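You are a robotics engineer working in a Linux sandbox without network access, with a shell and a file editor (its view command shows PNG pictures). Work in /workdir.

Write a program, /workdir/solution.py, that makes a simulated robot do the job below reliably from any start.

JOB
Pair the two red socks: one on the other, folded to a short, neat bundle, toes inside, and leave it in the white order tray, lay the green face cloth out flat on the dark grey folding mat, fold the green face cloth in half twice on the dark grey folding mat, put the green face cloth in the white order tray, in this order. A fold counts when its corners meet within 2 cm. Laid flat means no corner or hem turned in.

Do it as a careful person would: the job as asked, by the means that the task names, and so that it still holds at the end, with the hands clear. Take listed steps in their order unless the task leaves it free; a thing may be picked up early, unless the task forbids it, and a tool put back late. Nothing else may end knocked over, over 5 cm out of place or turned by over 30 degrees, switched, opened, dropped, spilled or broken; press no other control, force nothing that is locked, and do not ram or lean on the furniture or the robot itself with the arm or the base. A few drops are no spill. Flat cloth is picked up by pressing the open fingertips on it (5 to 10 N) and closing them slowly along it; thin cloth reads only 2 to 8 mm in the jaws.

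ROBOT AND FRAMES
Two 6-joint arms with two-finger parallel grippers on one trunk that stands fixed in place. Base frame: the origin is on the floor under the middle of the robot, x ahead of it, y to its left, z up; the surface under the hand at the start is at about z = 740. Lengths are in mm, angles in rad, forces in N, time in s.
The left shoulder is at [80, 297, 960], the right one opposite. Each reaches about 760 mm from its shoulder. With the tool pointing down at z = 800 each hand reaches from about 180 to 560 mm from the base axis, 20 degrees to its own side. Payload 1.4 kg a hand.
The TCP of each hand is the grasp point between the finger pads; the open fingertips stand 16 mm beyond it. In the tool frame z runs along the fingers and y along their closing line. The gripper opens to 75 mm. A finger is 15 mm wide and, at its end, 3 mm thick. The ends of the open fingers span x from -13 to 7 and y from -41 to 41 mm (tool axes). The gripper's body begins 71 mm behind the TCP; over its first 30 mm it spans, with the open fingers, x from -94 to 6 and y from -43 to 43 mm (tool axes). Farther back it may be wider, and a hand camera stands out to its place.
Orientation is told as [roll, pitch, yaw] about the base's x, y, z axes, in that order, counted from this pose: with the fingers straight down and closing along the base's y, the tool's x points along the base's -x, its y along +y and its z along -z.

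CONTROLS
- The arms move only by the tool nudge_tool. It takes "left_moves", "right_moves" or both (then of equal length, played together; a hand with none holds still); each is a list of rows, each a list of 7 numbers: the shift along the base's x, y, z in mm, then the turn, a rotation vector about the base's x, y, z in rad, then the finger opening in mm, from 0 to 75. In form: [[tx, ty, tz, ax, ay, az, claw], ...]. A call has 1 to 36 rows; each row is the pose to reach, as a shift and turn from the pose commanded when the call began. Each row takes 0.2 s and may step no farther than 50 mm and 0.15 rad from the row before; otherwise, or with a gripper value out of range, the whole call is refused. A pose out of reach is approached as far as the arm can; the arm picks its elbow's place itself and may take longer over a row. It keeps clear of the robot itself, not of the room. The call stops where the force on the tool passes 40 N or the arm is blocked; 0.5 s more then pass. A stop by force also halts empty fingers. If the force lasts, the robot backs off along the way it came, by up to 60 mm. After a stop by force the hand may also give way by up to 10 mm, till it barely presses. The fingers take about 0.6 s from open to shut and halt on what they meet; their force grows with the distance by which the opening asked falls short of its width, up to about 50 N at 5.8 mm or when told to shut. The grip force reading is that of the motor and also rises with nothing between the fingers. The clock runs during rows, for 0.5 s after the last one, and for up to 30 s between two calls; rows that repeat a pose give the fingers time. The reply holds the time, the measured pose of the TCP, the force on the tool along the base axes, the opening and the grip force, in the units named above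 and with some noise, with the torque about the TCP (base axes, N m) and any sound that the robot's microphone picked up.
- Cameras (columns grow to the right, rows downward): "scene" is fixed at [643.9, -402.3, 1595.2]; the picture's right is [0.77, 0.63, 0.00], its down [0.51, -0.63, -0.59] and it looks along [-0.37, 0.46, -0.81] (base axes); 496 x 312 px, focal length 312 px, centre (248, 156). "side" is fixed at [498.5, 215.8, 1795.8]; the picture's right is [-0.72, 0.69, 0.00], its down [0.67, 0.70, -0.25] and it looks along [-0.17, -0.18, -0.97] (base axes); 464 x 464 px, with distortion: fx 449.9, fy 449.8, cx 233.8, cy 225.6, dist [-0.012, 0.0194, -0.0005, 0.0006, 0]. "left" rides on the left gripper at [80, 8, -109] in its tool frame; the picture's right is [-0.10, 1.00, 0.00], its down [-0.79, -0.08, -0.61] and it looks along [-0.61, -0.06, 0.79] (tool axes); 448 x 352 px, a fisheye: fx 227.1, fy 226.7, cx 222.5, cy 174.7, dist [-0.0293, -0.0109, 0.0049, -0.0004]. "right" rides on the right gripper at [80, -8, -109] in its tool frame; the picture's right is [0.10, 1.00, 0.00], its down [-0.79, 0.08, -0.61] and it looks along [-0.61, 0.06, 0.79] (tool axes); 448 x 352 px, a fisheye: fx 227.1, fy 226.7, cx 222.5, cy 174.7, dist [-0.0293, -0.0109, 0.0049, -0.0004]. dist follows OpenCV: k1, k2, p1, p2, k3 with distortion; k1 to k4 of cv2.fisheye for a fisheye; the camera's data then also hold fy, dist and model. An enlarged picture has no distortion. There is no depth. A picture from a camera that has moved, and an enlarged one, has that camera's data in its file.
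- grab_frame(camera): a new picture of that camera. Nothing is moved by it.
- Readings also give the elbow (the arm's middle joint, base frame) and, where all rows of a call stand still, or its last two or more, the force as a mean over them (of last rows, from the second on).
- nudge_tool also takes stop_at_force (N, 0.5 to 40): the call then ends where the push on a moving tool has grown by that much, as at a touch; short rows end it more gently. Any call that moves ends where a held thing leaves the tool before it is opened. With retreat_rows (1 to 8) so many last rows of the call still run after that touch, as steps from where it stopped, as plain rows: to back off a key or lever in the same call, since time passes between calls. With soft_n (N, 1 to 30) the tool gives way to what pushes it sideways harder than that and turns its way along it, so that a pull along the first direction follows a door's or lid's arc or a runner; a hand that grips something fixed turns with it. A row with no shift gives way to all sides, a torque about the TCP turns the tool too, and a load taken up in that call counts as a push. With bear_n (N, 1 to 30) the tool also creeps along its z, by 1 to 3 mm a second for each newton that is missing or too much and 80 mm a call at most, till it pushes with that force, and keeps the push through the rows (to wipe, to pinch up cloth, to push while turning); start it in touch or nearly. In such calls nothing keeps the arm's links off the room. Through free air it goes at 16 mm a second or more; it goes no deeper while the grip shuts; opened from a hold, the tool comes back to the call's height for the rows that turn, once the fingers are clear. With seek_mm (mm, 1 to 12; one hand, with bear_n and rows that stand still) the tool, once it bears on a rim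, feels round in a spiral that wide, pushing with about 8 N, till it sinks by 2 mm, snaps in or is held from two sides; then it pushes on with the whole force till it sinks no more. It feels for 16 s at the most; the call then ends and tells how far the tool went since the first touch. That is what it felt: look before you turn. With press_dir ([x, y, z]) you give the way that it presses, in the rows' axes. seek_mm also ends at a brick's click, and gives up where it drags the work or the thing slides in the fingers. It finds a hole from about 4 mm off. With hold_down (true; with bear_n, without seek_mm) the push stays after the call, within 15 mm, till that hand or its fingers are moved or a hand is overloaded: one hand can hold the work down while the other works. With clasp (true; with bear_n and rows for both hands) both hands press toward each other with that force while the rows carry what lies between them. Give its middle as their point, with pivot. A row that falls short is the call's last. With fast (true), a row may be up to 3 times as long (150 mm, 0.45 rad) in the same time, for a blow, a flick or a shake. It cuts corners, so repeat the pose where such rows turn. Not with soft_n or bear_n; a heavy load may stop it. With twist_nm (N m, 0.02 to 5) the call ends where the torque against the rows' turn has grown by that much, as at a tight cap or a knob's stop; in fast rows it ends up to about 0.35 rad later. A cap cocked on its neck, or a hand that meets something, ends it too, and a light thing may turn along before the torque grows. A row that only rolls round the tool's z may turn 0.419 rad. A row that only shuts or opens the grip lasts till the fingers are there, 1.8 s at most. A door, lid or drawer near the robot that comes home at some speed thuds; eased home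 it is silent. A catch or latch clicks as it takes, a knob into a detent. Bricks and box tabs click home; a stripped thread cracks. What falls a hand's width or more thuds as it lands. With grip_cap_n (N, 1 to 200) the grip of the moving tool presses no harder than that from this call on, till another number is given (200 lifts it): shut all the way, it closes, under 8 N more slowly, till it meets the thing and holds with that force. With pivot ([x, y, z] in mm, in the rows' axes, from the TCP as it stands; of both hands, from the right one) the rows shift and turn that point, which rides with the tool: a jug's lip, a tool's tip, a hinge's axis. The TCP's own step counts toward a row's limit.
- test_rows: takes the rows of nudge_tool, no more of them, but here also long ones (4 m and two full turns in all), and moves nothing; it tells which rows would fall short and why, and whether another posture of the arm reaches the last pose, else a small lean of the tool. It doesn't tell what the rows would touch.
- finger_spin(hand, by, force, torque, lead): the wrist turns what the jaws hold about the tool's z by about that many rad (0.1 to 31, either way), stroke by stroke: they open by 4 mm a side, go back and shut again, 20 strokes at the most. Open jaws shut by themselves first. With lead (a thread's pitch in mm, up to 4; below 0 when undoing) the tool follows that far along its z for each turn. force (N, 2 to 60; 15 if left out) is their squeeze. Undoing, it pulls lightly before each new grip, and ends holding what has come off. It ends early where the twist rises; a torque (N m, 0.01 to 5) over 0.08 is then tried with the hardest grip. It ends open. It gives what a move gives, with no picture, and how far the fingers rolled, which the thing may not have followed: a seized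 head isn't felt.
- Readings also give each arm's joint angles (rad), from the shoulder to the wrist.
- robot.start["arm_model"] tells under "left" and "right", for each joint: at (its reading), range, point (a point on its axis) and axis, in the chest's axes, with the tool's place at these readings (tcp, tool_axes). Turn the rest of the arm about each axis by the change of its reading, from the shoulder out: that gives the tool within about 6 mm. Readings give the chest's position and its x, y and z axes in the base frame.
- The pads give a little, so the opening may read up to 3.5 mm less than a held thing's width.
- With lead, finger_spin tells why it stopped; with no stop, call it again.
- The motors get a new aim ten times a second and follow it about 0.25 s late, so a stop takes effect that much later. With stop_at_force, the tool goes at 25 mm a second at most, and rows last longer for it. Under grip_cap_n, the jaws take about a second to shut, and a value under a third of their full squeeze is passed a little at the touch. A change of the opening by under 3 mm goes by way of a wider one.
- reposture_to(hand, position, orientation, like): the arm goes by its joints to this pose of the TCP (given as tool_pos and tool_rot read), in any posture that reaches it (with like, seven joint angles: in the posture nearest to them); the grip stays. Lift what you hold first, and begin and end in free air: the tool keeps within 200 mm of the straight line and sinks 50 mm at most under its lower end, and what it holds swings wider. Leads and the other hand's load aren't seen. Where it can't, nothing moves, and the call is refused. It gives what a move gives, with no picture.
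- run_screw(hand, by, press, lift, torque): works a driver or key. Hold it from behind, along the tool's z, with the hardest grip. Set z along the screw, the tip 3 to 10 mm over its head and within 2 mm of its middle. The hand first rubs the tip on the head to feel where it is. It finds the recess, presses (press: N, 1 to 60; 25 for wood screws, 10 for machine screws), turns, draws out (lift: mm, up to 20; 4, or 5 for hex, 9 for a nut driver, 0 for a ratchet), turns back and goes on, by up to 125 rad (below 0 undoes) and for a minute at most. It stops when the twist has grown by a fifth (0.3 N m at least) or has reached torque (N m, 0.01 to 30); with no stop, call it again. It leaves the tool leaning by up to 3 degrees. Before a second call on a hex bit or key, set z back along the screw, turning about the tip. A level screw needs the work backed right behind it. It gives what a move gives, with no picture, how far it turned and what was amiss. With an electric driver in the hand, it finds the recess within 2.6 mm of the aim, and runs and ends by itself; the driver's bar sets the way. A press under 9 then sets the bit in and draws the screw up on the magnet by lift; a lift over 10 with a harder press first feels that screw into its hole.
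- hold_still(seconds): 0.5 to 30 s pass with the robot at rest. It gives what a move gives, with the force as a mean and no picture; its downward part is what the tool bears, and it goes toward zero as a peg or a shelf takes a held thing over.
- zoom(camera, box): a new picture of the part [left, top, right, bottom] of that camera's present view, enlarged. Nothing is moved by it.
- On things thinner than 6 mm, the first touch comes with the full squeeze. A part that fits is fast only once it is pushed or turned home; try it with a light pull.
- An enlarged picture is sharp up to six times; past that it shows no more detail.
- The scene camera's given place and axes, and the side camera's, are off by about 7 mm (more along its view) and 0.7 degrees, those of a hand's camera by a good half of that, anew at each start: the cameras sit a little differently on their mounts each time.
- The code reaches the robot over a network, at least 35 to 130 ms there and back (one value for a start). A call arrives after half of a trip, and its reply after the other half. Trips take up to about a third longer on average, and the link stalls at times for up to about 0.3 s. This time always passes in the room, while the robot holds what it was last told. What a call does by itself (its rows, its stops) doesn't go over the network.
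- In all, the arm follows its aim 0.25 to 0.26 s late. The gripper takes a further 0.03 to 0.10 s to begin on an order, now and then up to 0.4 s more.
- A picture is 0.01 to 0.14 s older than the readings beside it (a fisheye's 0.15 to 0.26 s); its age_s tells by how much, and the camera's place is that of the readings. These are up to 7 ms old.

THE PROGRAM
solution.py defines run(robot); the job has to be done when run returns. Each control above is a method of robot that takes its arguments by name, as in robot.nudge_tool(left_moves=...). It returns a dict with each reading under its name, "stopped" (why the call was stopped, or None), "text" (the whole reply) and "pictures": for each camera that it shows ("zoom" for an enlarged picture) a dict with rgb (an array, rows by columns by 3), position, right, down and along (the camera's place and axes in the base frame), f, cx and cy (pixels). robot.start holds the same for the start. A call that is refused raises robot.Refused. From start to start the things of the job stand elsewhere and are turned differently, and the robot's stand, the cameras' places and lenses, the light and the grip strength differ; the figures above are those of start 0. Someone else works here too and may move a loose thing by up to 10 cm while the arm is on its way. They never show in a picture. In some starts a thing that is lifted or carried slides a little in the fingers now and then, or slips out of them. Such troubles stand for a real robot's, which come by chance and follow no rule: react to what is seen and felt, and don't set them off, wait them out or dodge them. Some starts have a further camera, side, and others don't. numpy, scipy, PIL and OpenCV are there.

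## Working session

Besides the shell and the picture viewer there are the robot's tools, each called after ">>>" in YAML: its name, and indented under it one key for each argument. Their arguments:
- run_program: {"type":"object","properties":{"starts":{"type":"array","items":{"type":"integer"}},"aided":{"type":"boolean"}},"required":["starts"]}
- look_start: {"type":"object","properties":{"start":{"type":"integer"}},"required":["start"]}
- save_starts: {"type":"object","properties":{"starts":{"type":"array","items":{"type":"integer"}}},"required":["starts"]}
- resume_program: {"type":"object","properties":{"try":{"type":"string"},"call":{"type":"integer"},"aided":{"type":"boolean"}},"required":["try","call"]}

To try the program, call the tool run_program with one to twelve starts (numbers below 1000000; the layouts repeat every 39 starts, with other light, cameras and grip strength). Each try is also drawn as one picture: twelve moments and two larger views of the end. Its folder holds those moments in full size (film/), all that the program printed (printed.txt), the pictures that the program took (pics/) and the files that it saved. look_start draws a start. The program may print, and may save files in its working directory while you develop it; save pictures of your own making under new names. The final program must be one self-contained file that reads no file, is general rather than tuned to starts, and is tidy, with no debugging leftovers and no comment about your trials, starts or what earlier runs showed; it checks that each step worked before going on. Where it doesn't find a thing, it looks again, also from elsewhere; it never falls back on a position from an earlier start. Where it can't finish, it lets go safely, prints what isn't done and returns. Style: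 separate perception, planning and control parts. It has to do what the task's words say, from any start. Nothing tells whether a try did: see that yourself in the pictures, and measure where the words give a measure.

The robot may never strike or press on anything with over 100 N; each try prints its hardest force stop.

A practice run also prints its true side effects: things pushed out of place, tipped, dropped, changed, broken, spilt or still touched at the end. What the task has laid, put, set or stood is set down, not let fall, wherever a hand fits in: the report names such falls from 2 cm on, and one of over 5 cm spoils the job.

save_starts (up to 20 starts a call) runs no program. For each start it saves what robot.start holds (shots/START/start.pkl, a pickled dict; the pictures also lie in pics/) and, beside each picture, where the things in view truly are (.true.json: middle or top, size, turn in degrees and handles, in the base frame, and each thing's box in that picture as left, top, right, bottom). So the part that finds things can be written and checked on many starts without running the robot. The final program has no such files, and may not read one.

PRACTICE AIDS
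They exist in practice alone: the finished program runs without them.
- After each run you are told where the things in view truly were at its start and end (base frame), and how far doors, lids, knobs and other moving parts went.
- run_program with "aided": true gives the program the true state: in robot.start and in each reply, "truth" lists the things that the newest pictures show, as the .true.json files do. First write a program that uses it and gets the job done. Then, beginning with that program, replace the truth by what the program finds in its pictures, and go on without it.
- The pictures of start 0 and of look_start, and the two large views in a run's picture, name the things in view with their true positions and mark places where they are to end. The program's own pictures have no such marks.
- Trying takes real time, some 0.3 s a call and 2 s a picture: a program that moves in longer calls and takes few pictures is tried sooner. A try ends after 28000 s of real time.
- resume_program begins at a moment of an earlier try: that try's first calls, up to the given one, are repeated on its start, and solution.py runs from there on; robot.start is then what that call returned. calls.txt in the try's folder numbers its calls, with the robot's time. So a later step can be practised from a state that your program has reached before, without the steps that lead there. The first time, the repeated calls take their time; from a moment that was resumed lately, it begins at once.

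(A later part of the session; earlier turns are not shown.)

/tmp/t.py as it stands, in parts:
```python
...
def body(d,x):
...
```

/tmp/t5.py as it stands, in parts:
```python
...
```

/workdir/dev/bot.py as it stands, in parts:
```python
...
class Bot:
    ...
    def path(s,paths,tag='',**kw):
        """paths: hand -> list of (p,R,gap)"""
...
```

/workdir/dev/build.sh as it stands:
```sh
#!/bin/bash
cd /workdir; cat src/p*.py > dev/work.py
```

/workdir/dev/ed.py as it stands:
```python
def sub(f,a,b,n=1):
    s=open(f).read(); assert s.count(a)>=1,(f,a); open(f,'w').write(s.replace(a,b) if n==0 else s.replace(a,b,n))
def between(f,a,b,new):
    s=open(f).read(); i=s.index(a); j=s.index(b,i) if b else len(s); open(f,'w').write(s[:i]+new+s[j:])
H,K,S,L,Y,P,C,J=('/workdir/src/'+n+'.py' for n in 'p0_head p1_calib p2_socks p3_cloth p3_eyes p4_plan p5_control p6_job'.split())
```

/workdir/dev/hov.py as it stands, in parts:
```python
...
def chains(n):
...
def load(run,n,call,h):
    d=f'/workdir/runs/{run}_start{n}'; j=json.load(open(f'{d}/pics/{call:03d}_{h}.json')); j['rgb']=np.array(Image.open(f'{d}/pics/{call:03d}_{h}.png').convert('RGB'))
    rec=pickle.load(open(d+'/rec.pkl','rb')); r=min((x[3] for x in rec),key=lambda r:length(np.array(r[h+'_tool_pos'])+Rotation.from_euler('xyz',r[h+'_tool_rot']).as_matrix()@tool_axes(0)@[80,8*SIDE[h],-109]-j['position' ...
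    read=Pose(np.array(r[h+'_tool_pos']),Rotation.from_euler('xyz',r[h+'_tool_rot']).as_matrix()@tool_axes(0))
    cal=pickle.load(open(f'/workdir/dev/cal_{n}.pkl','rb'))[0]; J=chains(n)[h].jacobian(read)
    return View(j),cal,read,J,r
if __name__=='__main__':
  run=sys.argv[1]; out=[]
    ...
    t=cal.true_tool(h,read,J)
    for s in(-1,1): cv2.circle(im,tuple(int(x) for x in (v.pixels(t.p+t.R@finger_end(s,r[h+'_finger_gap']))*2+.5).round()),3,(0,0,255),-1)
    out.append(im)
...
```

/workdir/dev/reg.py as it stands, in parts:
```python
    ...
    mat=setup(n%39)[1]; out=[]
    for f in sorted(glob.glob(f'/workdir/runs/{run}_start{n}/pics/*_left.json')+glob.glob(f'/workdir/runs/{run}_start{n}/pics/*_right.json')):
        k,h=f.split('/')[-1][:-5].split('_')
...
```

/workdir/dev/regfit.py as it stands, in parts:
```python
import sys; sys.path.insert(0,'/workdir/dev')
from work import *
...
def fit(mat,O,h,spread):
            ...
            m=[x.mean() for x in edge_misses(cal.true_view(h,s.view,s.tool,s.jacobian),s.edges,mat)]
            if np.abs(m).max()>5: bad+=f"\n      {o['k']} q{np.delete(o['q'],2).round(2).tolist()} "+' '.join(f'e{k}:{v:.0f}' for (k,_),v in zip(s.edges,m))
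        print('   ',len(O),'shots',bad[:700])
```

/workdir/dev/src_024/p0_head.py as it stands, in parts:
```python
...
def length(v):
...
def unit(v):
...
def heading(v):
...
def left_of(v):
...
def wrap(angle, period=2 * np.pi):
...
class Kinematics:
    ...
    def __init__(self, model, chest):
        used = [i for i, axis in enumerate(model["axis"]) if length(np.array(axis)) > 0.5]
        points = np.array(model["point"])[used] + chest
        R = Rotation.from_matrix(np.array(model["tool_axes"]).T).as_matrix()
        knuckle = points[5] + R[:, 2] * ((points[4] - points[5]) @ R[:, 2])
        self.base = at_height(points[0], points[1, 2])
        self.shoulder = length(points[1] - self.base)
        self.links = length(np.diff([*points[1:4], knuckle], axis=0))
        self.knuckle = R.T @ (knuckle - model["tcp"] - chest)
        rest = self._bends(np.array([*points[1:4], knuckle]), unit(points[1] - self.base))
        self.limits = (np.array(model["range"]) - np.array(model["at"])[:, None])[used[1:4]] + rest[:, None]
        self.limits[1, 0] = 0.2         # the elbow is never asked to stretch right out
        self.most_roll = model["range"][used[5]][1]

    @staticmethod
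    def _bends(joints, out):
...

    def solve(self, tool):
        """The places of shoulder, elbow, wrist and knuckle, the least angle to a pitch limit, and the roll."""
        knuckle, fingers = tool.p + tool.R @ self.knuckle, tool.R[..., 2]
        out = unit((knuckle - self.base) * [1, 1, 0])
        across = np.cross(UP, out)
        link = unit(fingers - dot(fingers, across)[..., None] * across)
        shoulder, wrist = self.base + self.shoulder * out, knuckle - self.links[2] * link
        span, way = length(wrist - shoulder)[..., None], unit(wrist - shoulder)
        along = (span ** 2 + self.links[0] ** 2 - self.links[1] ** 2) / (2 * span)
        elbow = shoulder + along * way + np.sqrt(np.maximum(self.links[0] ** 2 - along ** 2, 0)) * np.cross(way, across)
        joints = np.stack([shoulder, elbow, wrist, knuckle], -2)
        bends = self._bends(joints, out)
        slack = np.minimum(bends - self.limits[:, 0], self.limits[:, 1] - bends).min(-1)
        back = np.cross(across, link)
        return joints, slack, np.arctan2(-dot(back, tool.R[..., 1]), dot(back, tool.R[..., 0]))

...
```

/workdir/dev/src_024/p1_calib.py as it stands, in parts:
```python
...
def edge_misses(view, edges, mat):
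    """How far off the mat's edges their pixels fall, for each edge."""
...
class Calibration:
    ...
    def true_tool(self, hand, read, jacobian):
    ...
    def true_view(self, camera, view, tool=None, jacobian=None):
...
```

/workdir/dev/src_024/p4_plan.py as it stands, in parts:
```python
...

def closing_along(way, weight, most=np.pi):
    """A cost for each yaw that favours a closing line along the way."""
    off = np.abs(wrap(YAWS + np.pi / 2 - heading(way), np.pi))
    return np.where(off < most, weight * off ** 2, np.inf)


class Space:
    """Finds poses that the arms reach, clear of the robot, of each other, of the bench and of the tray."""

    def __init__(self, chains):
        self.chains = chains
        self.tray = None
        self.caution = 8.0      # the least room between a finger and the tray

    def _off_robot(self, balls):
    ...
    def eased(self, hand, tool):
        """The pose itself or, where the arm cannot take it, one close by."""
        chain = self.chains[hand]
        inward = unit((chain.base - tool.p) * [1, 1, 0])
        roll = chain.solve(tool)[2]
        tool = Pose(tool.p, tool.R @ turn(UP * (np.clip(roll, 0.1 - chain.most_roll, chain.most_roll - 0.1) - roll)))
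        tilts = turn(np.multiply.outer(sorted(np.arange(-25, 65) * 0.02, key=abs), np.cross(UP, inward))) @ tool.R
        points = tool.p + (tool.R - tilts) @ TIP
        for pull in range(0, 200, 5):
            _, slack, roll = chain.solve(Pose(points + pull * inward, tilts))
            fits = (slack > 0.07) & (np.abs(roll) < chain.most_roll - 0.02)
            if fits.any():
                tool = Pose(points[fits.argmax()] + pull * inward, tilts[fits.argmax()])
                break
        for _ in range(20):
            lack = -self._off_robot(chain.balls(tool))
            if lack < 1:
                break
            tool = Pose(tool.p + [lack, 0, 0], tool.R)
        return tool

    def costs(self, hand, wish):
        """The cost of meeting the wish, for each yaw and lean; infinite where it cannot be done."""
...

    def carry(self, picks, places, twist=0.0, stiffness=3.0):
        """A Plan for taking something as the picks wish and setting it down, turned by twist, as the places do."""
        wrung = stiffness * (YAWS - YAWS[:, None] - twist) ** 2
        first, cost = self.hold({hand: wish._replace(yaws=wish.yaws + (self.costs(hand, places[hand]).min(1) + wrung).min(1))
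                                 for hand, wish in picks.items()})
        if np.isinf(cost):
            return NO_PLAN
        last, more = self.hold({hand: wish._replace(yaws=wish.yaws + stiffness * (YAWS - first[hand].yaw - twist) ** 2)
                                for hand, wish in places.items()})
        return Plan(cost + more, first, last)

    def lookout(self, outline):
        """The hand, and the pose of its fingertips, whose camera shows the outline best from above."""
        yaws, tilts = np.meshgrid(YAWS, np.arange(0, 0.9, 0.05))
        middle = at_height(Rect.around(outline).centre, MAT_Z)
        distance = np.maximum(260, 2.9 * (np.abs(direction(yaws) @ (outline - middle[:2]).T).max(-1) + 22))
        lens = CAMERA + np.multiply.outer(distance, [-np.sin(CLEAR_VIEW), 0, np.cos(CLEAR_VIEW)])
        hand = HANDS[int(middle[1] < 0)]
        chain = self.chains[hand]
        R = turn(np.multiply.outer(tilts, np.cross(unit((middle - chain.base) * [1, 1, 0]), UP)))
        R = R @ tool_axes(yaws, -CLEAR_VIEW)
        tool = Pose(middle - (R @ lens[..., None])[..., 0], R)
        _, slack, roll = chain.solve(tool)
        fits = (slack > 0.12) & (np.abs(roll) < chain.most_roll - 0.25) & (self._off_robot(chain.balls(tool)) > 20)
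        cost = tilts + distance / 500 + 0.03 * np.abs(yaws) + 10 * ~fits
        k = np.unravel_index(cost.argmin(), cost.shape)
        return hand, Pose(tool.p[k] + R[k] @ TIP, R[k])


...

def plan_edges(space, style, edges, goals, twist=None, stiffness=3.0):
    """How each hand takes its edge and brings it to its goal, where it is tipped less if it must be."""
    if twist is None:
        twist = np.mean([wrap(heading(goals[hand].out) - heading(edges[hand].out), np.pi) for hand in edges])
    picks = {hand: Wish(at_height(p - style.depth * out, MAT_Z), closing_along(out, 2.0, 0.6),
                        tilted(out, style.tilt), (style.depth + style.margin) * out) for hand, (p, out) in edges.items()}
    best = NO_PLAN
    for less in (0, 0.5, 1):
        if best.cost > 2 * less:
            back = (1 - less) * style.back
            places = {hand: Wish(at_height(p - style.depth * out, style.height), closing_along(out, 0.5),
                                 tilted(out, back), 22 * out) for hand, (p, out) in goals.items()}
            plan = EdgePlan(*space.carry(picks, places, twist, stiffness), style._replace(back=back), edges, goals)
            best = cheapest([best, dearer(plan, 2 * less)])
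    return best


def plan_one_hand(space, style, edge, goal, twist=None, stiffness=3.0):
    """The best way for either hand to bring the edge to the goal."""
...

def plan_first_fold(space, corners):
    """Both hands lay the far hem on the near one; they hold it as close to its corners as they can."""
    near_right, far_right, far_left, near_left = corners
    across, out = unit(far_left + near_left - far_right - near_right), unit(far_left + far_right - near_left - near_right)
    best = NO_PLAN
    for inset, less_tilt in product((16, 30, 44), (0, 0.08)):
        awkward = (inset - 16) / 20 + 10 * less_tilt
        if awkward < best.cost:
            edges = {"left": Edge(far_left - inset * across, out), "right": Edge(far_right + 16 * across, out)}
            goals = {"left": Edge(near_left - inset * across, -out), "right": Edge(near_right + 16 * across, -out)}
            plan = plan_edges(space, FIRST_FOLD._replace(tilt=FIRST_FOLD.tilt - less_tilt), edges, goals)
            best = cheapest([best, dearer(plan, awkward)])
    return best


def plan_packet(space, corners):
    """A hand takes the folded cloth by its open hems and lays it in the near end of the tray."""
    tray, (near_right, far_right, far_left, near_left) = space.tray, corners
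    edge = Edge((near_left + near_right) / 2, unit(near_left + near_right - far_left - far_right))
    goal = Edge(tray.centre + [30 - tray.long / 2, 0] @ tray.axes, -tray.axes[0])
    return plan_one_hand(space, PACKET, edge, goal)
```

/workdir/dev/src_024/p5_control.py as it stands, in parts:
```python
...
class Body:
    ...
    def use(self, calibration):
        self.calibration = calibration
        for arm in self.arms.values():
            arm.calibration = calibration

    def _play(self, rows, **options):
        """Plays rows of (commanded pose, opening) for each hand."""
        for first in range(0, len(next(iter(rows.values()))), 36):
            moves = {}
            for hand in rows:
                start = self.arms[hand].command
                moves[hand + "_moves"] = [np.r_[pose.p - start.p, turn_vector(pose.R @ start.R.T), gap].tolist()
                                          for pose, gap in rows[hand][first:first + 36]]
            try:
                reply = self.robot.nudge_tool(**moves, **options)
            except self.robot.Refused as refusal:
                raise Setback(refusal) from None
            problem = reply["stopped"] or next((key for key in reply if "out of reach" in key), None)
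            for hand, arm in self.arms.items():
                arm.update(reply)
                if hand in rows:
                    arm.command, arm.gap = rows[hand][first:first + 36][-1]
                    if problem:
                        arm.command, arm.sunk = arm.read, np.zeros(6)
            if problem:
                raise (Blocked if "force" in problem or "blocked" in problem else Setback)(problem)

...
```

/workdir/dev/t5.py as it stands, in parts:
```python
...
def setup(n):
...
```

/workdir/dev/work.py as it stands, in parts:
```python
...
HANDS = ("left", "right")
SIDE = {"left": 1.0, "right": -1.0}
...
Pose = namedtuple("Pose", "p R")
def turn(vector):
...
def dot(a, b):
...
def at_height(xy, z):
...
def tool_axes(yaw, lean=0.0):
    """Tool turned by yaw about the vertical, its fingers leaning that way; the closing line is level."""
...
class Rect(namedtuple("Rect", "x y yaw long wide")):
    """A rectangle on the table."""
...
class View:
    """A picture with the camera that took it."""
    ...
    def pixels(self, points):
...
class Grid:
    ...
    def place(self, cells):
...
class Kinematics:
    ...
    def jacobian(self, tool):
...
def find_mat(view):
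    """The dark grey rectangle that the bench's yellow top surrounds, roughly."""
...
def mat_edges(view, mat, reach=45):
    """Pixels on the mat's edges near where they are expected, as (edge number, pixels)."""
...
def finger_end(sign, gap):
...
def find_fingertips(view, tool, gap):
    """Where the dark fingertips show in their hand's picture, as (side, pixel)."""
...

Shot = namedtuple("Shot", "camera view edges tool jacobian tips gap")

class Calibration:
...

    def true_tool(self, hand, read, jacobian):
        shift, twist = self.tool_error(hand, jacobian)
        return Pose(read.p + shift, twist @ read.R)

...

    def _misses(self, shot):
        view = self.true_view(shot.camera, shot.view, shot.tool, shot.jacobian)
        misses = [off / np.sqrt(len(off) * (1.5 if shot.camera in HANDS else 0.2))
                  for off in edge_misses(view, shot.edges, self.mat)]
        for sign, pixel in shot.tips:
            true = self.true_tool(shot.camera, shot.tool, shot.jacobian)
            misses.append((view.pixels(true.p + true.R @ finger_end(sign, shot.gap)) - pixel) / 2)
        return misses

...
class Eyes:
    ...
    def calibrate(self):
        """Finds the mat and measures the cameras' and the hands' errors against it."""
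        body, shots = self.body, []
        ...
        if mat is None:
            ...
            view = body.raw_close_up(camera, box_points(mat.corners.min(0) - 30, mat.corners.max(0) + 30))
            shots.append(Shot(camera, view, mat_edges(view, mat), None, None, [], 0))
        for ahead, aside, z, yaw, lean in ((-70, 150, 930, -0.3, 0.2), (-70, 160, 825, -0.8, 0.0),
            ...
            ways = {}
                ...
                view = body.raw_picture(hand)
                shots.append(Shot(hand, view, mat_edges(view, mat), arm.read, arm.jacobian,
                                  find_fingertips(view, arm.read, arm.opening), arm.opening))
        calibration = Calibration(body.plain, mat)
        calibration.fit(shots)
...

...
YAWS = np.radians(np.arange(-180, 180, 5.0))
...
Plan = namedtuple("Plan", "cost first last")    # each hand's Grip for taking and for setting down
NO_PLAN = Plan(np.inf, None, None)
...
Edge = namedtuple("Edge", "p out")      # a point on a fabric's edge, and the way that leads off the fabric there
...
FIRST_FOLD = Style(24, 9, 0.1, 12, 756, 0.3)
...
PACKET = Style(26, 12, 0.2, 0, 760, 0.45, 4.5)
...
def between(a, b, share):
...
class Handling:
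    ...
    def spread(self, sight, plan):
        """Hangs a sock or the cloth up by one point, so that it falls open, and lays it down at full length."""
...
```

```bash
cd /workdir; cat > /tmp/k.py <<'E'
import sys; sys.path.insert(0,'/workdir/dev')
from regfit import *
from hov import chains
ch=chains(170); c=ch['left']; print('links',c.links,'shoulder',c.shoulder,'limits',c.limits.ravel(),c.most_roll, c.knuckle)
for n,h in ((170,'left'),(182,'left'),(179,'left'),(185,'right'),(186,'right'),(185,'left'),(172,'left'),(172,'right')):
    mat,out=pickle.load(open(f'/workdir/dev/reg_024_{n}.pkl','rb')); O=[o for o in out if o['h']==h and o['edges']]
    cal,_=fit(mat,[o for o in O if o['q'][3]>.8],h,np.r_[np.repeat([0.004, 0.08], 3), np.repeat([20.0, 0.005, 4.0, 0.005], 3)]); c=ch[h]
    print(n,h,np.degrees(cal.error[h][:6]),cal.error[h][6:9])
    for o in sorted([o for o in O if o['q'][3]<.93],key=lambda o:-o['q'][3]):
        j=c.solve(o['read'])[0]; t=cal.true_tool(h,o['read'],o['J']); jt=c.solve(t)[0]; full=c.links[:2].sum()
        m=[x.mean() for x in edge_misses(cal.true_view(h,o['view'],o['read'],o['J']),o['edges'],mat)]
        print(f"   {o['k']} q3 {o['q'][3]:.2f} room read {full-length(j[2]-j[0]):.0f} true {full-length(jt[2]-jt[0]):.0f} |",' '.join(f'e{k}:{v:.0f}' for (k,_),v in zip(o['edges'],m)))
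E
python /tmp/k.py
```

```text
links [264.1 252.2  73.9] shoulder 19.972230721679548 limits [ -3.1   0.5   0.2   2.8  -1.3   1.8] 2.05949 [-44.0   0.0 -166.4]
170 left [ -0.0   0.9  -1.0   7.9  -0.6   0.8] [ 28.4  -2.9  -4.8]
   103 q3 0.92 room read 29 true 8 | e0:-3 e1:-8 e2:1
   48 q3 0.86 room read 25 true 3 | e0:-1 e1:-5 e2:-1
   221 q3 0.78 room read 19 true -5 | e1:-19 e2:6 e3:19
   189 q3 0.77 room read 18 true -6 | e1:-36 e2:10 e3:38
   203 q3 0.76 room read 17 true -8 | e1:-45 e3:50
   235 q3 0.75 room read 17 true -7 | e1:-43 e2:12 e3:46
182 left [  0.1   0.6  -0.8   5.1   1.0   1.0] [ 20.4   1.2  -7.8]
   102 q3 0.88 room read 26 true 13 | e0:2 e1:4 e2:2
   127 q3 0.87 room read 25 true 13 | e0:-1 e1:-1 e2:0
   197 q3 0.82 room read 22 true 11 | e0:-0 e1:-1
   154 q3 0.77 room read 18 true 2 | e1:-14
   181 q3 0.72 room read 15 true 4 | e0:-1 e1:-3
   322 q3 0.72 room read 15 true 5 | e0:-1 e1:-5 e2:-4
   299 q3 0.71 room read 14 true -2 | e1:-17 e2:1 e3:6
   215 q3 0.64 room read 10 true -3 | e1:-55 e2:-3
   254 q3 0.64 room read 10 true -6 | e1:-30 e2:6
   268 q3 0.62 room read 9 true -7 | e1:-37 e2:8
   224 q3 0.58 room read 7 true -7 | e1:-75 e2:-8
179 left [ -0.2   0.4   0.0   2.9   0.1  -2.8] [ 15.3   3.2  -3.3]
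   134 q3 0.80 room read 20 true 13 | e0:-1 e1:4
   204 q3 0.70 room read 13 true 10 | e0:0 e2:-1
   25 q3 0.69 room read 13 true 2 | e0:0 e1:-2 e2:1
   182 q3 0.65 room read 11 true -1 | e1:-7 e3:4
185 right [ -0.2   0.8  -1.2   5.3  -1.9   3.2] [ 17.8  -7.1  -4.7]
   146 q3 0.89 room read 27 true 15 | e0:-0 e1:-1
   89 q3 0.83 room read 23 true 19 | e0:0 e1:-1 e2:-0
   320 q3 0.77 room read 18 true 6 | e0:-1 e1:-3
   307 q3 0.74 room read 16 true 4 | e0:-2 e1:-2
   165 q3 0.73 room read 16 true 7 | e0:-1 e1:-16
   356 q3 0.73 room read 15 true 3 | e0:-1 e1:-7 e3:7
   174 q3 0.73 room read 15 true 6 | e0:3 e1:-0
   343 q3 0.72 room read 15 true 2 | e0:-1 e1:-4 e3:3
   204 q3 0.72 room read 15 true 2 | e0:-1 e1:-4
   255 q3 0.72 room read 15 true 3 | e0:-0 e1:-7 e3:6
   241 q3 0.72 room read 14 true 2 | e0:-2 e1:-3
   218 q3 0.70 room read 13 true 1 | e0:-1 e1:-1
186 right [  0.1  -0.2  -0.0  -1.9   0.6   0.7] [ -7.7  -0.2  -0.7]
   81 q3 0.63 room read 10 true 17 | e0:-1 e1:-6 e2:-0
   230 q3 0.55 room read 6 true 18 | e0:-4 e1:10 e3:-12
   252 q3 0.50 room read 4 true 11 | e0:-4 e1:-8 e2:1
185 left [  0.2   2.1  -2.7  -5.0   2.5  -1.5] [-24.3   8.1   5.4]
   113 q3 0.72 room read 15 true 29 | e0:2 e2:0 e3:-5
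   25 q3 0.64 room read 10 true 34 | e1:67 e2:-1
   35 q3 0.63 room read 10 true 34 | e1:66 e2:-1
   64 q3 0.59 room read 8 true 20 | e0:8 e3:-8
   306 q3 0.57 room read 7 true 31 | e1:93
   203 q3 0.56 room read 7 true 31 | e1:99
   217 q3 0.56 room read 7 true 31 | e1:88
   319 q3 0.56 room read 7 true 31 | e1:89
   355 q3 0.52 room read 5 true 29 | e1:87
   254 q3 0.48 room read 4 true 28 | e1:86
172 left [ -0.7   0.9  -2.5  -0.3  -0.9  -3.5] [-10.5   5.4  -5.1]
   53 q3 0.80 room read 20 true 27 | e0:0 e1:3 e3:-3
   27 q3 0.66 room read 12 true 23 | e0:1 e1:2 e2:-0
   350 q3 0.61 room read 9 true 18 | e0:1 e2:-2 e3:-3
   105 q3 0.60 room read 8 true 18 | e0:2 e1:2 e2:-3 e3:-2
   186 q3 0.59 room read 8 true 19 | e1:7 e3:-5
   342 q3 0.59 room read 8 true 17 | e0:1 e2:-1 e3:-4
172 right [ -0.3   0.3  -0.4   0.7  -1.8  -2.0] [  2.4  -1.9  -1.1]
   137 q3 0.84 room read 23 true 27 | e0:-1 e1:0
   157 q3 0.60 room read 8 true 13 | e0:-2 e1:-10
   187 q3 0.53 room read 6 true 9 | e0:-0 e1:2
```

```bash
cd /workdir; cat > /tmp/e.py <<'E'
import sys; sys.path.insert(0,'/workdir/dev')
from ed import *
between(K,'Shot = namedtuple("Shot"','    def true_tool(','''Shot = namedtuple("Shot", "camera view tool jacobian tips gap", defaults=(None, None, (), 0))


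class Calibration:
    """How far the cameras and the hands truly are from where they are said to be.

    A fixed camera has a shift and a turn. A hand has an offset for each joint, a shift and a turn of the
    whole arm, and a shift and a turn of its camera on the gripper. Straight ahead of its shoulder,
    the hand may be turned by some degrees but is never far out of place.
    """

    FIXED_SPREAD = np.repeat([6.0, 0.009], 3)
    HAND_SPREAD = np.r_[0.007, 0.012, 0.012, 0.06, 0.025, 0.04, np.repeat([5.0, 0.005, 4.0, 0.005], 3)]

    def __init__(self, cameras, chains, mat):
        self.mat = mat
        self.spread = {name: self.HAND_SPREAD if name in HANDS else self.FIXED_SPREAD for name in cameras}
        self.error = {name: 0 * spread for name, spread in self.spread.items()}
        self.ahead = {hand: chain.jacobian(Pose(at_height(chain.base + [320, 0, 0], 880), tool_axes(0.0)))[:3]
                      for hand, chain in chains.items()}

    def arm_shift(self, hand):
        return self.error[hand][6:9] - self.ahead[hand] @ self.error[hand][:6]

    def tool_error(self, hand, jacobian):
        change = jacobian @ self.error[hand][:6]
        return change[:3] + self.arm_shift(hand), turn(change[3:] + self.error[hand][9:12])

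''')
between(K,'    def _misses(self, shot):',None,'''    def _view(self, shot):
        return self.true_view(shot.camera, shot.view, shot.tool, shot.jacobian)

    def _misses(self, shot, edges):
        view = self._view(shot)
        misses = [off / np.sqrt(len(off) * (0.6 if shot.camera in HANDS else 0.2))
                  for off in edge_misses(view, edges, self.mat)]
        for sign, pixel in shot.tips:
            true = self.true_tool(shot.camera, shot.tool, shot.jacobian)
            misses.append((view.pixels(true.p + true.R @ finger_end(sign, shot.gap)) - pixel) / 2)
        return misses

    def fit(self, shots):
        """Fits all errors and the mat to the mat's edges and the fingertips in the shots, in ever finer rounds."""
        names, mat = list(self.spread), np.array(self.mat)
        splits = np.cumsum([len(self.spread[name]) for name in names])
        x = np.zeros(splits[-1] + 5)

        def misses(guess, found):
            *errors, change = np.split(guess, splits)
            self.error = {name: error * self.spread[name] for name, error in zip(names, errors)}
            self.mat = Rect(*(mat + change * [50, 50, 0.2, 50, 50]))
            return np.concatenate([guess] + [miss for seen in zip(shots, found) for miss in self._misses(*seen)])

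        for reach, tolerated in ((60, 8.0), (35, 2.0), (20, 0.5)):
            edges = [mat_edges(self._view(shot), self.mat, reach) for shot in shots]

            def outliers_lightly(squares):
                soft = 1 + squares / tolerated
                rho = np.array([tolerated * np.log(soft), 1 / soft, -1 / soft ** 2 / tolerated])
                rho[:, :len(x)] = [squares[:len(x)], np.ones(len(x)), np.zeros(len(x))]
                return rho

            x = least_squares(misses, x, loss=outliers_lightly, max_nfev=12, args=(edges,)).x
            misses(x, edges)
''')
sub(Y,"shots.append(Shot(camera, view, mat_edges(view, mat), None, None, [], 0))","shots.append(Shot(camera, view))")
sub(Y,"""                shots.append(Shot(hand, view, mat_edges(view, mat), arm.read, arm.jacobian,
                                  find_fingertips(view, arm.read, arm.opening), arm.opening))
        calibration = Calibration(body.plain, mat)""","""                tips = find_fingertips(view, arm.read, arm.opening)
                shots.append(Shot(hand, view, arm.read, arm.jacobian, tips, arm.opening))
        calibration = Calibration(body.plain, body.space.chains, mat)""")
E
python /tmp/e.py; cp dev/work.py dev/work024.py; bash dev/build.sh
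cat > dev/caltest.py <<'E'
"""refits the calibration from a run's pictures, compares with the old one on all registered pictures"""
import sys; sys.path.insert(0,'/workdir/dev')
from hov import *
import work024, time, io
np.set_printoptions(precision=1,suppress=True,linewidth=200)
class Old(pickle.Unpickler):
    def find_class(s,m,n): return super().find_class('work024' if m=='work' else m,n)
def pic(f):
    j=json.load(open(f[:-3]+'json')); j['rgb']=np.array(Image.open(f).convert('RGB')); return View(j)
def refit(run,n):
    d=f'/workdir/runs/{run}_start{n}/pics/'; F=sorted(glob.glob(d+'*.png')); ch=chains(n); fixed=['side','scene'] if n%2==0 else ['scene']
    mat=find_mat(pic([f for f in F[4:] if fixed[0] in f][0])); shots=[Shot(c,pic(f)) for c,f in zip(fixed,[f for f in F if 'zoom' in f])]
    for f in [f for f in F[4:] if 'left' in f or 'right' in f][:8]:
        k,h=f.split('/')[-1][:-4].split('_'); raw,_,read,J,r=load(run,n,int(k),h); g=r[h+'_finger_gap']; shots.append(Shot(h,raw,read,J,find_fingertips(raw,read,g),g))
    cal=Calibration(['side','scene','left','right'],ch,mat); cal.fit(shots); return cal
if __name__=='__main__':
  for n in map(int,sys.argv[1].split(',')):
    t=time.time(); cal=refit('024',n); t=time.time()-t; old=Old(open(f'/workdir/dev/cal_{n}.pkl','rb')).load()[0]
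    mat,out=pickle.load(open(f'/workdir/dev/reg_024_{n}.pkl','rb')); txt=''
    for c in(old,cal):
        txt+=f' | mat{np.array(c.mat)[[0,1,3,4]]-np.array(mat)[[0,1,3,4]]}'
        for h in HANDS:
            m=[abs(x.mean()) for o in out if o['h']==h and o['q'][3]>.9 and o['k']>19 for x in edge_misses(c.true_view(h,o['view'],o['read'],o['J']),o['edges'],c.mat)]
            txt+=f' {h[0]}{np.degrees(c.error[h][3]):.1f} {np.median(m):.1f}/{np.percentile(m,90):.1f}' if m else ''
    print(n,f'{t:.0f}s',txt,flush=True); pickle.dump((cal,None),open(f'/workdir/dev/newcal_{n}.pkl','wb'))
E
(python dev/caltest.py 170,182,172,173 > /tmp/a 2>&1 & python dev/caltest.py 185,186,179,175 >/tmp/b 2>&1; wait); cat /tmp/a /tmp/b
```

```text
170 13s  | mat[-6.7  2.7  3.6  2.2] l4.7 5.5/13.1 r0.4 2.9/4.2 | mat[-0.8  2.8  2.2  1.1] l6.4 3.9/9.0 r0.6 3.4/4.5
182 8s  | mat[-1.3  0.2  0.8  0.3] l2.5 3.6/8.5 r-1.1 1.3/2.6 | mat[-0.5  2.   0.8  0.1] l4.2 2.7/6.5 r-1.2 1.4/3.0
172 10s  | mat[ 3.2 -0.6 -2.2 -2.3] l-1.8 1.1/2.8 r-0.6 2.2/7.1 | mat[-1.6 -0.4 -1.9 -2.5] l-2.1 0.7/2.8 r-0.1 2.0/8.5
173 8s  | mat[-2.7 -0.4 -1.4 -2.8] l0.1 1.6/5.3 r0.4 2.6/6.1 | mat[-2.8  1.7 -2.2 -3.2] l0.2 1.6/5.1 r0.7 2.8/5.7
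185 13s  | mat[-1.6 -1.5 -3.3 -3.8] l-4.3 3.0/7.3 r2.8 3.0/6.8 | mat[-3.1 -0.6 -3.4 -3.8] l-6.0 0.5/1.8 r3.7 2.3/4.2
186 8s  | mat[ 4.9 -1.5 -0.5 -0.6] l-0.9 2.3/8.8 r-1.9 1.3/3.3 | mat[-0.6 -0.3 -0.2 -0.8] l-0.9 2.2/9.9 r-2.2 2.1/3.7
179 9s  | mat[-5.   1.8 -1.4 -0.6] l1.9 3.9/7.5 r-1.4 2.1/2.4 | mat[-3.5  1.2 -0.9 -1.2] l2.7 2.3/6.4 r-1.9 2.0/2.3
175 7s  | mat[-5.4 -0.4 -2.8 -3.1] l0.7 2.2/5.5 r-0.3 0.9/3.3 | mat[-4.8 -1.  -2.9 -3.1] l1.0 2.3/5.8 r-0.3 1.3/2.7
```

```bash
cd /workdir; cat > /tmp/e.py <<'E'
import sys; sys.path.insert(0,'/workdir/dev')
from ed import *
sub(H,"""        self.limits[1, 0] = 0.2         # the elbow is never asked to stretch right out
        self.most_roll = model["range"][used[5]][1]
""","""        self.most_roll = model["range"][used[5]][1]
        self.shift = np.zeros(3)        # of the true wrist from where it is read
""")
sub(H,'''    def solve(self, tool):
        """The places of shoulder, elbow, wrist and knuckle, the least angle to a pitch limit, and the roll."""
''','''    def _elbow_slack(self, span, out, as_read):
        """How much more the elbow may straighten. Near full stretch, true or as read, the readings are worthless."""
        error, (upper, fore, _) = dot(out, self.shift), self.links
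        span = span + np.maximum(0.2 * error, -1.5 * error) + as_read * error
        return np.arccos(np.clip((span ** 2 - upper ** 2 - fore ** 2) / (2 * upper * fore), -1, 1)) - 0.2

    def solve(self, tool, as_read=False):
        """The places of shoulder, elbow, wrist and knuckle, the least angle to a pitch limit, and the roll."""
''')
sub(H,"""        back = np.cross(across, link)
""","""        slack = np.minimum(slack, self._elbow_slack(span[..., 0], out, as_read))
        back = np.cross(across, link)
""")
sub(P,"_, slack, roll = chain.solve(Pose(points + pull * inward, tilts))","_, slack, roll = chain.solve(Pose(points + pull * inward, tilts), as_read=True)")
sub(C,"""        for arm in self.arms.values():
            arm.calibration = calibration
""","""        for hand, arm in self.arms.items():
            arm.calibration, arm.chain.shift = calibration, calibration.arm_shift(hand)
""")
between(P,"    def carry(self, picks","    def lookout(",'''    def carry(self, picks, places, ends, stiffness=3.0):
        """A Plan for taking something as the picks wish and setting it down as the places do.

        For each hand and each yaw of taking, ends holds the yaw of setting down that wrings the thing least.
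        """
        wrung = {hand: stiffness * (YAWS - end[:, None]) ** 2 for hand, end in ends.items()}
        later = {hand: (self.costs(hand, wish).min(1) + wrung[hand]).min(1) for hand, wish in places.items()}
        first, cost = self.hold({hand: wish._replace(yaws=wish.yaws + later[hand]) for hand, wish in picks.items()})
        if np.isinf(cost):
            return NO_PLAN
        last, more = self.hold({hand: wish._replace(yaws=wish.yaws + wrung[hand][YAWS == first[hand].yaw][0])
                                for hand, wish in places.items()})
        return Plan(cost + more, first, last)

''')
between(P,"def plan_edges(","    picks = {hand",'''def plan_edges(space, style, edges, goals, twist=None, stiffness=3.0):
    """How each hand takes its edge and brings it to its goal, where it is tipped less if it must be.

    The fabric is turned by twist on the way or, with no twist given, folded over, which mirrors the grip.
    """
    if twist is None:
        ends = {hand: YAWS + wrap(heading(goals[hand].out) - heading(out), np.pi) - 2 * skews(out)
                for hand, (_, out) in edges.items()}
    else:
        ends = dict.fromkeys(edges, YAWS + twist)
''')
sub(P,"space.carry(picks, places, twist, stiffness)","space.carry(picks, places, ends, stiffness)")
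between(P,"def closing_along(","class Space:",'''def skews(way):
    """For each yaw, the angle from the way to the closing line."""
    return wrap(YAWS + np.pi / 2 - heading(way), np.pi)


def closing_along(way, weight, most=np.pi):
    """A cost for each yaw that favours a closing line along the way."""
    return np.where(np.abs(skews(way)) < most, weight * skews(way) ** 2, np.inf)


''')
between(P,"def plan_first_fold(","def plan_packet(",'''def corner_edge(corner, out, aside, angle, inset):
    """The edge so far from a corner of the hem that faces out; with an angle, it is taken across the corner."""
    return Edge(corner - inset * aside, np.cos(angle) * out + np.sin(angle) * aside)


def plan_first_fold(space, corners):
    """Both hands lay the far hem on the near one; they hold it as close to its corners as they can."""
    near_right, far_right, far_left, near_left = corners
    out = unit(far_left + far_right - near_left - near_right)
    holds = {}
    for hand, far, near in (("left", far_left, near_left), ("right", far_right, near_right)):
        options, aside = [], SIDE[hand] * left_of(out)
        for angle, inset, awkward in ((0, 16, 0), (0.35, 9, 0.1), (0.7, 2, 0.3), (0, 34, 1)):
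            hold = corner_edge(far, out, aside, angle, inset), corner_edge(near, -out, aside, angle, inset)
            options.append((awkward + plan_edges(space, FIRST_FOLD, *({hand: edge} for edge in hold)).cost, hold))
        holds[hand] = min(options, key=lambda option: option[0])[1]
    return plan_edges(space, FIRST_FOLD, *({hand: holds[hand][k] for hand in HANDS} for k in (0, 1)))


''')
sub(P,"return plan_one_hand(space, PACKET, edge, goal)","return plan_one_hand(space, PACKET, edge, goal, wrap(heading(goal.out) - heading(edge.out)))")
E
python /tmp/e.py; bash dev/build.sh; cat > /tmp/f.py <<'E'
import sys; sys.path.insert(0,'/workdir/dev')
from t5 import *
sp,mat,tray,S,socks=setup(1)
for my in map(int,sys.argv[1].split(',')):
  for w in (0,-12,-25):
    for c in sp.chains.values(): c.shift=np.array([w,0,0.])
    t=f'{my} w{w}:'
    for cx in (400,430,450,465,480):
        mx=500 if cx>430 else 450
        sp.tray=Rect(mx,my+285,0,340,210); t0=time.time(); P=plan_first_fold(sp,Rect(cx,my,0,278,278).corners)
        t+=f' | {cx} {P.cost:.1f}'+('' if P.first is None else ''.join(f' {abs(np.degrees(heading(P.edges[h].out))):.0f}/{np.degrees(P.first[h].yaw):.0f}l{np.degrees(P.first[h].lean):.0f}>{np.degrees(P.last[h].yaw):.0f}' for h in HANDS))
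    print(t,f'{time.time()-t0:.1f}s',flush=True)
E
(python /tmp/f.py 30 > /tmp/a 2>&1 & python /tmp/f.py -70,130 >/tmp/b 2>&1; wait); cat /tmp/a /tmp/b
```

```text
30 w0: | 400 0.5 0/-90l12>-90 0/90l24>90 | 430 0.5 20/-70l20>-110 20/65l24>115 | 450 0.7 20/-70l28>-110 20/65l32>115 | 465 1.0 20/-60l28>-120 20/65l36>115 | 480 1.3 20/-55l32>-120 20/60l36>120 0.6s
30 w-12: | 400 0.8 0/-85l20>-90 0/85l28>90 | 430 0.7 20/-70l28>-110 20/70l32>110 | 450 1.1 20/-60l32>-120 20/65l36>115 | 465 1.4 20/-55l32>-120 20/65l40>115 | 480 1.3 40/-45l32>-130 40/45l36>135 0.7s
30 w-25: | 400 1.3 0/-80l28>-95 0/80l36>95 | 430 1.1 20/-65l32>-115 20/65l36>115 | 450 1.3 40/-45l32>-130 20/60l40>120 | 465 1.4 40/-40l32>-135 40/45l36>135 | 480 inf 0.6s
-70 w0: | 400 0.6 0/-85l24>-90 0/95l8>85 | 430 0.6 20/-70l28>-110 20/70l20>110 | 450 0.9 20/-60l32>-120 20/65l24>115 | 465 1.0 40/-45l32>-135 20/65l32>115 | 480 1.3 40/-40l32>-135 20/65l36>115 0.7s
-70 w-12: | 400 1.1 0/-75l28>-100 0/90l20>90 | 430 0.9 20/-65l32>-115 20/65l24>115 | 450 1.0 40/-45l32>-135 20/65l32>115 | 465 1.4 40/-40l32>-135 20/60l36>115 | 480 inf 0.6s
-70 w-25: | 400 1.4 20/-65l28>-110 0/-95l-12>-85 | 430 1.1 40/-45l32>-135 20/65l32>115 | 450 1.9 40/-25l32>-150 20/60l36>115 | 465 inf | 480 inf 0.6s
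130 w0: | 400 0.7 0/-95l4>-85 0/85l36>90 | 430 0.7 0/95l0>85 20/70l36>110 | 450 1.0 20/-65l24>-110 20/60l36>120 | 465 1.1 20/-60l28>-115 40/45l36>135 | 480 1.5 20/-55l32>-120 40/45l40>135 0.7s
130 w-12: | 400 1.0 0/-95l4>-85 0/80l40>95 | 430 1.0 20/-70l24>-110 20/60l36>120 | 450 1.1 20/-60l28>-115 40/45l36>135 | 465 1.5 20/-55l32>-120 40/45l40>135 | 480 2.2 40/-45l32>-125 40/30l40>145 0.9s
130 w-25: | 400 1.2 0/100l-4>80 20/70l36>105 | 430 1.4 20/-60l28>-115 20/60l40>120 | 450 1.7 20/-50l32>-120 40/45l40>135 | 465 inf | 480 inf 0.7s
```

```bash
cd /workdir; ls; wc -l src/*.py; cat dev/build.sh; cat dev/sol_job.py; cat dev/trace_job.py
```

```text
dev
pics
runs
shots
solution.py
src
start0
  282 src/p0_head.py
  244 src/p1_calib.py
   72 src/p2_socks.py
  121 src/p3_cloth.py
  120 src/p3_eyes.py
  398 src/p4_plan.py
  255 src/p5_control.py
  277 src/p6_job.py
 1769 total
#!/bin/bash
cd /workdir; cat src/p*.py > dev/work.py
import sys; sys.path.insert(0,'/workdir/dev')
from trace_job import *
def run(robot):
    n=Spy(robot).number
    T=Trace(robot,side=n%2==0); T.prepare()
    if T.step(T.job.sock_step,8):
        m=T.job.mat; T.job.eyes.mat()
        if m is not T.job.mat: T.story.append('MATMOVED')
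        T.step(T.job.cloth_step,12)
    T.end()
"""runs the real Job with logging and pictures"""
import os,pickle,time,traceback
import work as W
from work import *
from hook import Spy,saveimg
def D(P): return f'{P.cost:.1f}'+('' if P.first is None else ''.join(f' {h[0]}{P.first[h].p[:2]}y{np.degrees(P.first[h].yaw):.0f}l{np.degrees(P.first[h].lean):.0f}>{P.last[h].p[:2]}y{np.degrees(P.last[h].yaw):.0f}' for h in P.first))
class Trace:
    def __init__(s,robot,side=True,cached=True,resume=False):
        spy=s.spy=Spy(robot)
        if resume: spy.start=pickle.load(open(f'/workdir/shots/{spy.number}/start.pkl','rb'))
        job=s.job=Job(spy); b=s.b=spy.body=job.body; s.k=0; s.cached=cached; s.story=[]; s.last=None; s.views=[]
        if not side: b.fixed=['scene']
        if resume:
            b.use(pickle.load(open(f'/workdir/dev/cal_{spy.number}.pkl','rb'))[0]); b.wait(0.5)
            for a in b.arms.values(): a.command=a.read; a.gap=a.opening if a.opening>20 else 0
        find=job.eyes.find
        def traced_find(colour,name,z):
            if time.time()-spy.t0>s.limit: raise Unfinished('time')
            S=find(colour,name,z); s.flush(); s.k+=1; t=''
            if colour is red_mask:
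                for x in S:
                    r=Rect.around(x.outline); t+=f'[a{x.area/1000:.1f} {r.long:.0f}x{r.wide:.0f}'
                    try: t+=f' s{read_sock(x).size:.0f}]'
                    except Exception as e: t+=' ERR]'
            else:
                q=four_corners(S[0].outline); t=' '.join(f'{v:.0f}' for v in length(q-np.roll(q,-1,0)))+f' t{cKDTree(S[0].outline).query(q)[0].max():.0f} d{(S[0].shade()<-.08).sum()} m{job.mat.margin(q).min():.0f} y{np.degrees(wrap(heading(q[1]-q[0]),np.pi/2)):.0f}'
            spy.log(f'== LOOK {s.k} call {spy.n}',t,'at',S[0].centre,'tray',job.space.tray.centre)
            g=S[0].grid; lo,hi=g.low,g.xy[-1,-1]
            v=b.close_up('side',box_points(lo,hi,15)) if 'side' in b.plain else b.close_up('scene',box_points(lo,hi,15))
            g2=Grid(lo,hi,max(hi-lo)/400); s.last=[g2,np.ascontiguousarray(g2.warp(v,z)[...,::-1]),t,'end']
            if colour is green_mask or True: pickle.dump([(x.grid.low,x.top,np.packbits(x.mask),x.z) for x in S],open(f'look{s.k:02d}.pkl','wb'))
            return S
        job.eyes.find=traced_find
        fa=job.eyes.from_above
        def traced_fa(sight):
            cu=b.close_up; pic=b.picture; got={}
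            b.close_up=lambda *a:got.setdefault('zoom',cu(*a)); b.picture=lambda *a:got.setdefault('plain',pic(*a))
            try: x=fa(sight)
            finally: del b.close_up,b.picture
            if sight.colour is green_mask:
                q=four_corners(x.outline); t=' '.join(f'{v:.0f}' for v in length(q-np.roll(q,-1,0)))+f' t{cKDTree(x.outline).query(q)[0].max():.0f} d{(x.shade()<-.08).sum()}'
            else:
                r=Rect.around(x.outline); t=f'a{x.area/1000:.1f} {r.long:.0f}x{r.wide:.0f}'
            spy.log('== ABOVE',t,'at',x.centre,'off',x.centre-sight.centre)
            pickle.dump(dict(zoom=got['zoom'],plain=got['plain'],mat=job.mat,tray=job.space.tray,folds=job.folds,sock_folds=job.sock_folds,cuffward=job.cuffward,z=x.z,top=x.top,low=x.grid.low,mask=np.packbits(x.mask),story=list(s.story)),open(f'above{s.k:02d}.pkl','wb'))
            g=x.grid; k=400/max(x.top.shape); g2=Grid(g.low,g.xy[-1,-1],1/k); im=cv2.resize(np.ascontiguousarray(x.top[...,::-1]),None,fx=k,fy=k,interpolation=cv2.INTER_CUBIC)
            s.last=[g2,im,t,'end']
            return x
        job.eyes.from_above=traced_fa
        le=job.handling._leave_edges; park=b.park
        def traced_le(plan,targets,*a):
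            def p2(hands=HANDS):
                if s.releases:
                    for h in hands: b.raw_picture(h)
                    spy.log('released',spy.n)
                park(hands)
            b.park=p2
            try: le(plan,targets,*a)
            finally: del b.park
        job.handling._leave_edges=traced_le; s.releases=False
        for name in('fold','drag','spread','stack','stow','lay_out'): s.wrap(name)
        drift0=W.drift
        def traced_drift(view,sight,point,*a,**k):
            r=drift0(view,sight,point,*a,**k); spy.log('drift',r[0],f'{r[1]:.3f}'); return r
        W.drift=traced_drift
        ts=job.eyes.tray_shift
        def traced_ts():
            d=ts(); spy.log('tray_shift',d)
            if s.snaps:
                p=b.arms['left'].tip.p; v=b.close_up('scene',np.array([p+[x,y,z] for x in(-90,90) for y in(-90,90) for z in(-140,10)])); saveimg(f's{s.k:02d}x_hang',v.rgb)
            return d
        job.eyes.tray_shift=traced_ts; s.snaps=True; s.limit=3300
        ci=b.close_in
        def traced_ci(targets,*a,**k):
            before={h:b.arms[h].tip.p-t for h,t in targets.items()}; ci(targets,*a,**k)
            spy.log('close_in',*[f'{h[0]} {before[h]} > {b.arms[h].tip.p-t}' for h,t in targets.items()])
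        b.close_in=traced_ci
        let=b.let_go
        def traced_let():
            import sys; e=sys.exc_info()[1]; spy.log('SETBACK',e); s.story.append('!'+str(e)[:14].replace('the fabric is ','')+str(e)[14:24]); let()
        b.let_go=traced_let
    def wrap(s,name):
        f=getattr(s.job.handling,name)
        def g(sight,plan,*a):
            tag=name if name!='fold' else {W.TOE_FOLD.height:'toe',W.CUFF_FOLD.height:'cuff',W.FIRST_FOLD.height:'f1',W.SECOND_FOLD.height:'f2'}.get(plan.style.height,'fold')
            s.spy.log('== DO',tag,D(plan),'edges',*[f'{h[0]}{plan.edges[h].p}>{plan.goals[h].p}' for h in plan.edges]); s.story.append(tag)
            if s.last:
                gr,im=s.last[:2]; s.last[3]=tag; I=lambda p:tuple(int(v) for v in gr.cells(p).round())
                for h in plan.first: cv2.circle(im,I(plan.first[h].p),4,(0,255,255),-1); cv2.circle(im,I(plan.last[h].p),4,(255,255,0),1)
            return f(sight,plan,*a)
        setattr(s.job.handling,name,g)
    def flush(s):
        if s.last:
            g,im,t,tag=s.last; cv2.putText(im,t,(3,im.shape[0]-6),0,.55,(255,255,255),1); cv2.imwrite(f's{s.k:02d}_{tag}.png',im); s.last=None
    def prepare(s):
        f=f'/workdir/dev/cal_{s.spy.number}.pkl'
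        if s.cached and os.path.exists(f): s.b.use(pickle.load(open(f,'rb'))[0]); s.b.park()
        else:
            s.job.prepare(); pickle.dump((s.b.calibration,None),open(f,'wb'))
    def step(s,step,moves):
        try: s.job.keep_at(step,moves,'gave up'); s.story.append('OK'); ok=True
        except Unfinished as e: s.story.append(f'FAIL({e})'); ok=False
        except Exception: s.spy.log(traceback.format_exc()); s.story.append('CRASH'); ok=False
        s.flush(); return ok
    def end(s):
        s.spy.save(); t=f'{s.spy.clock:.0f}s '+' '.join(s.story); s.spy.log('STORY',t); print(t)
```

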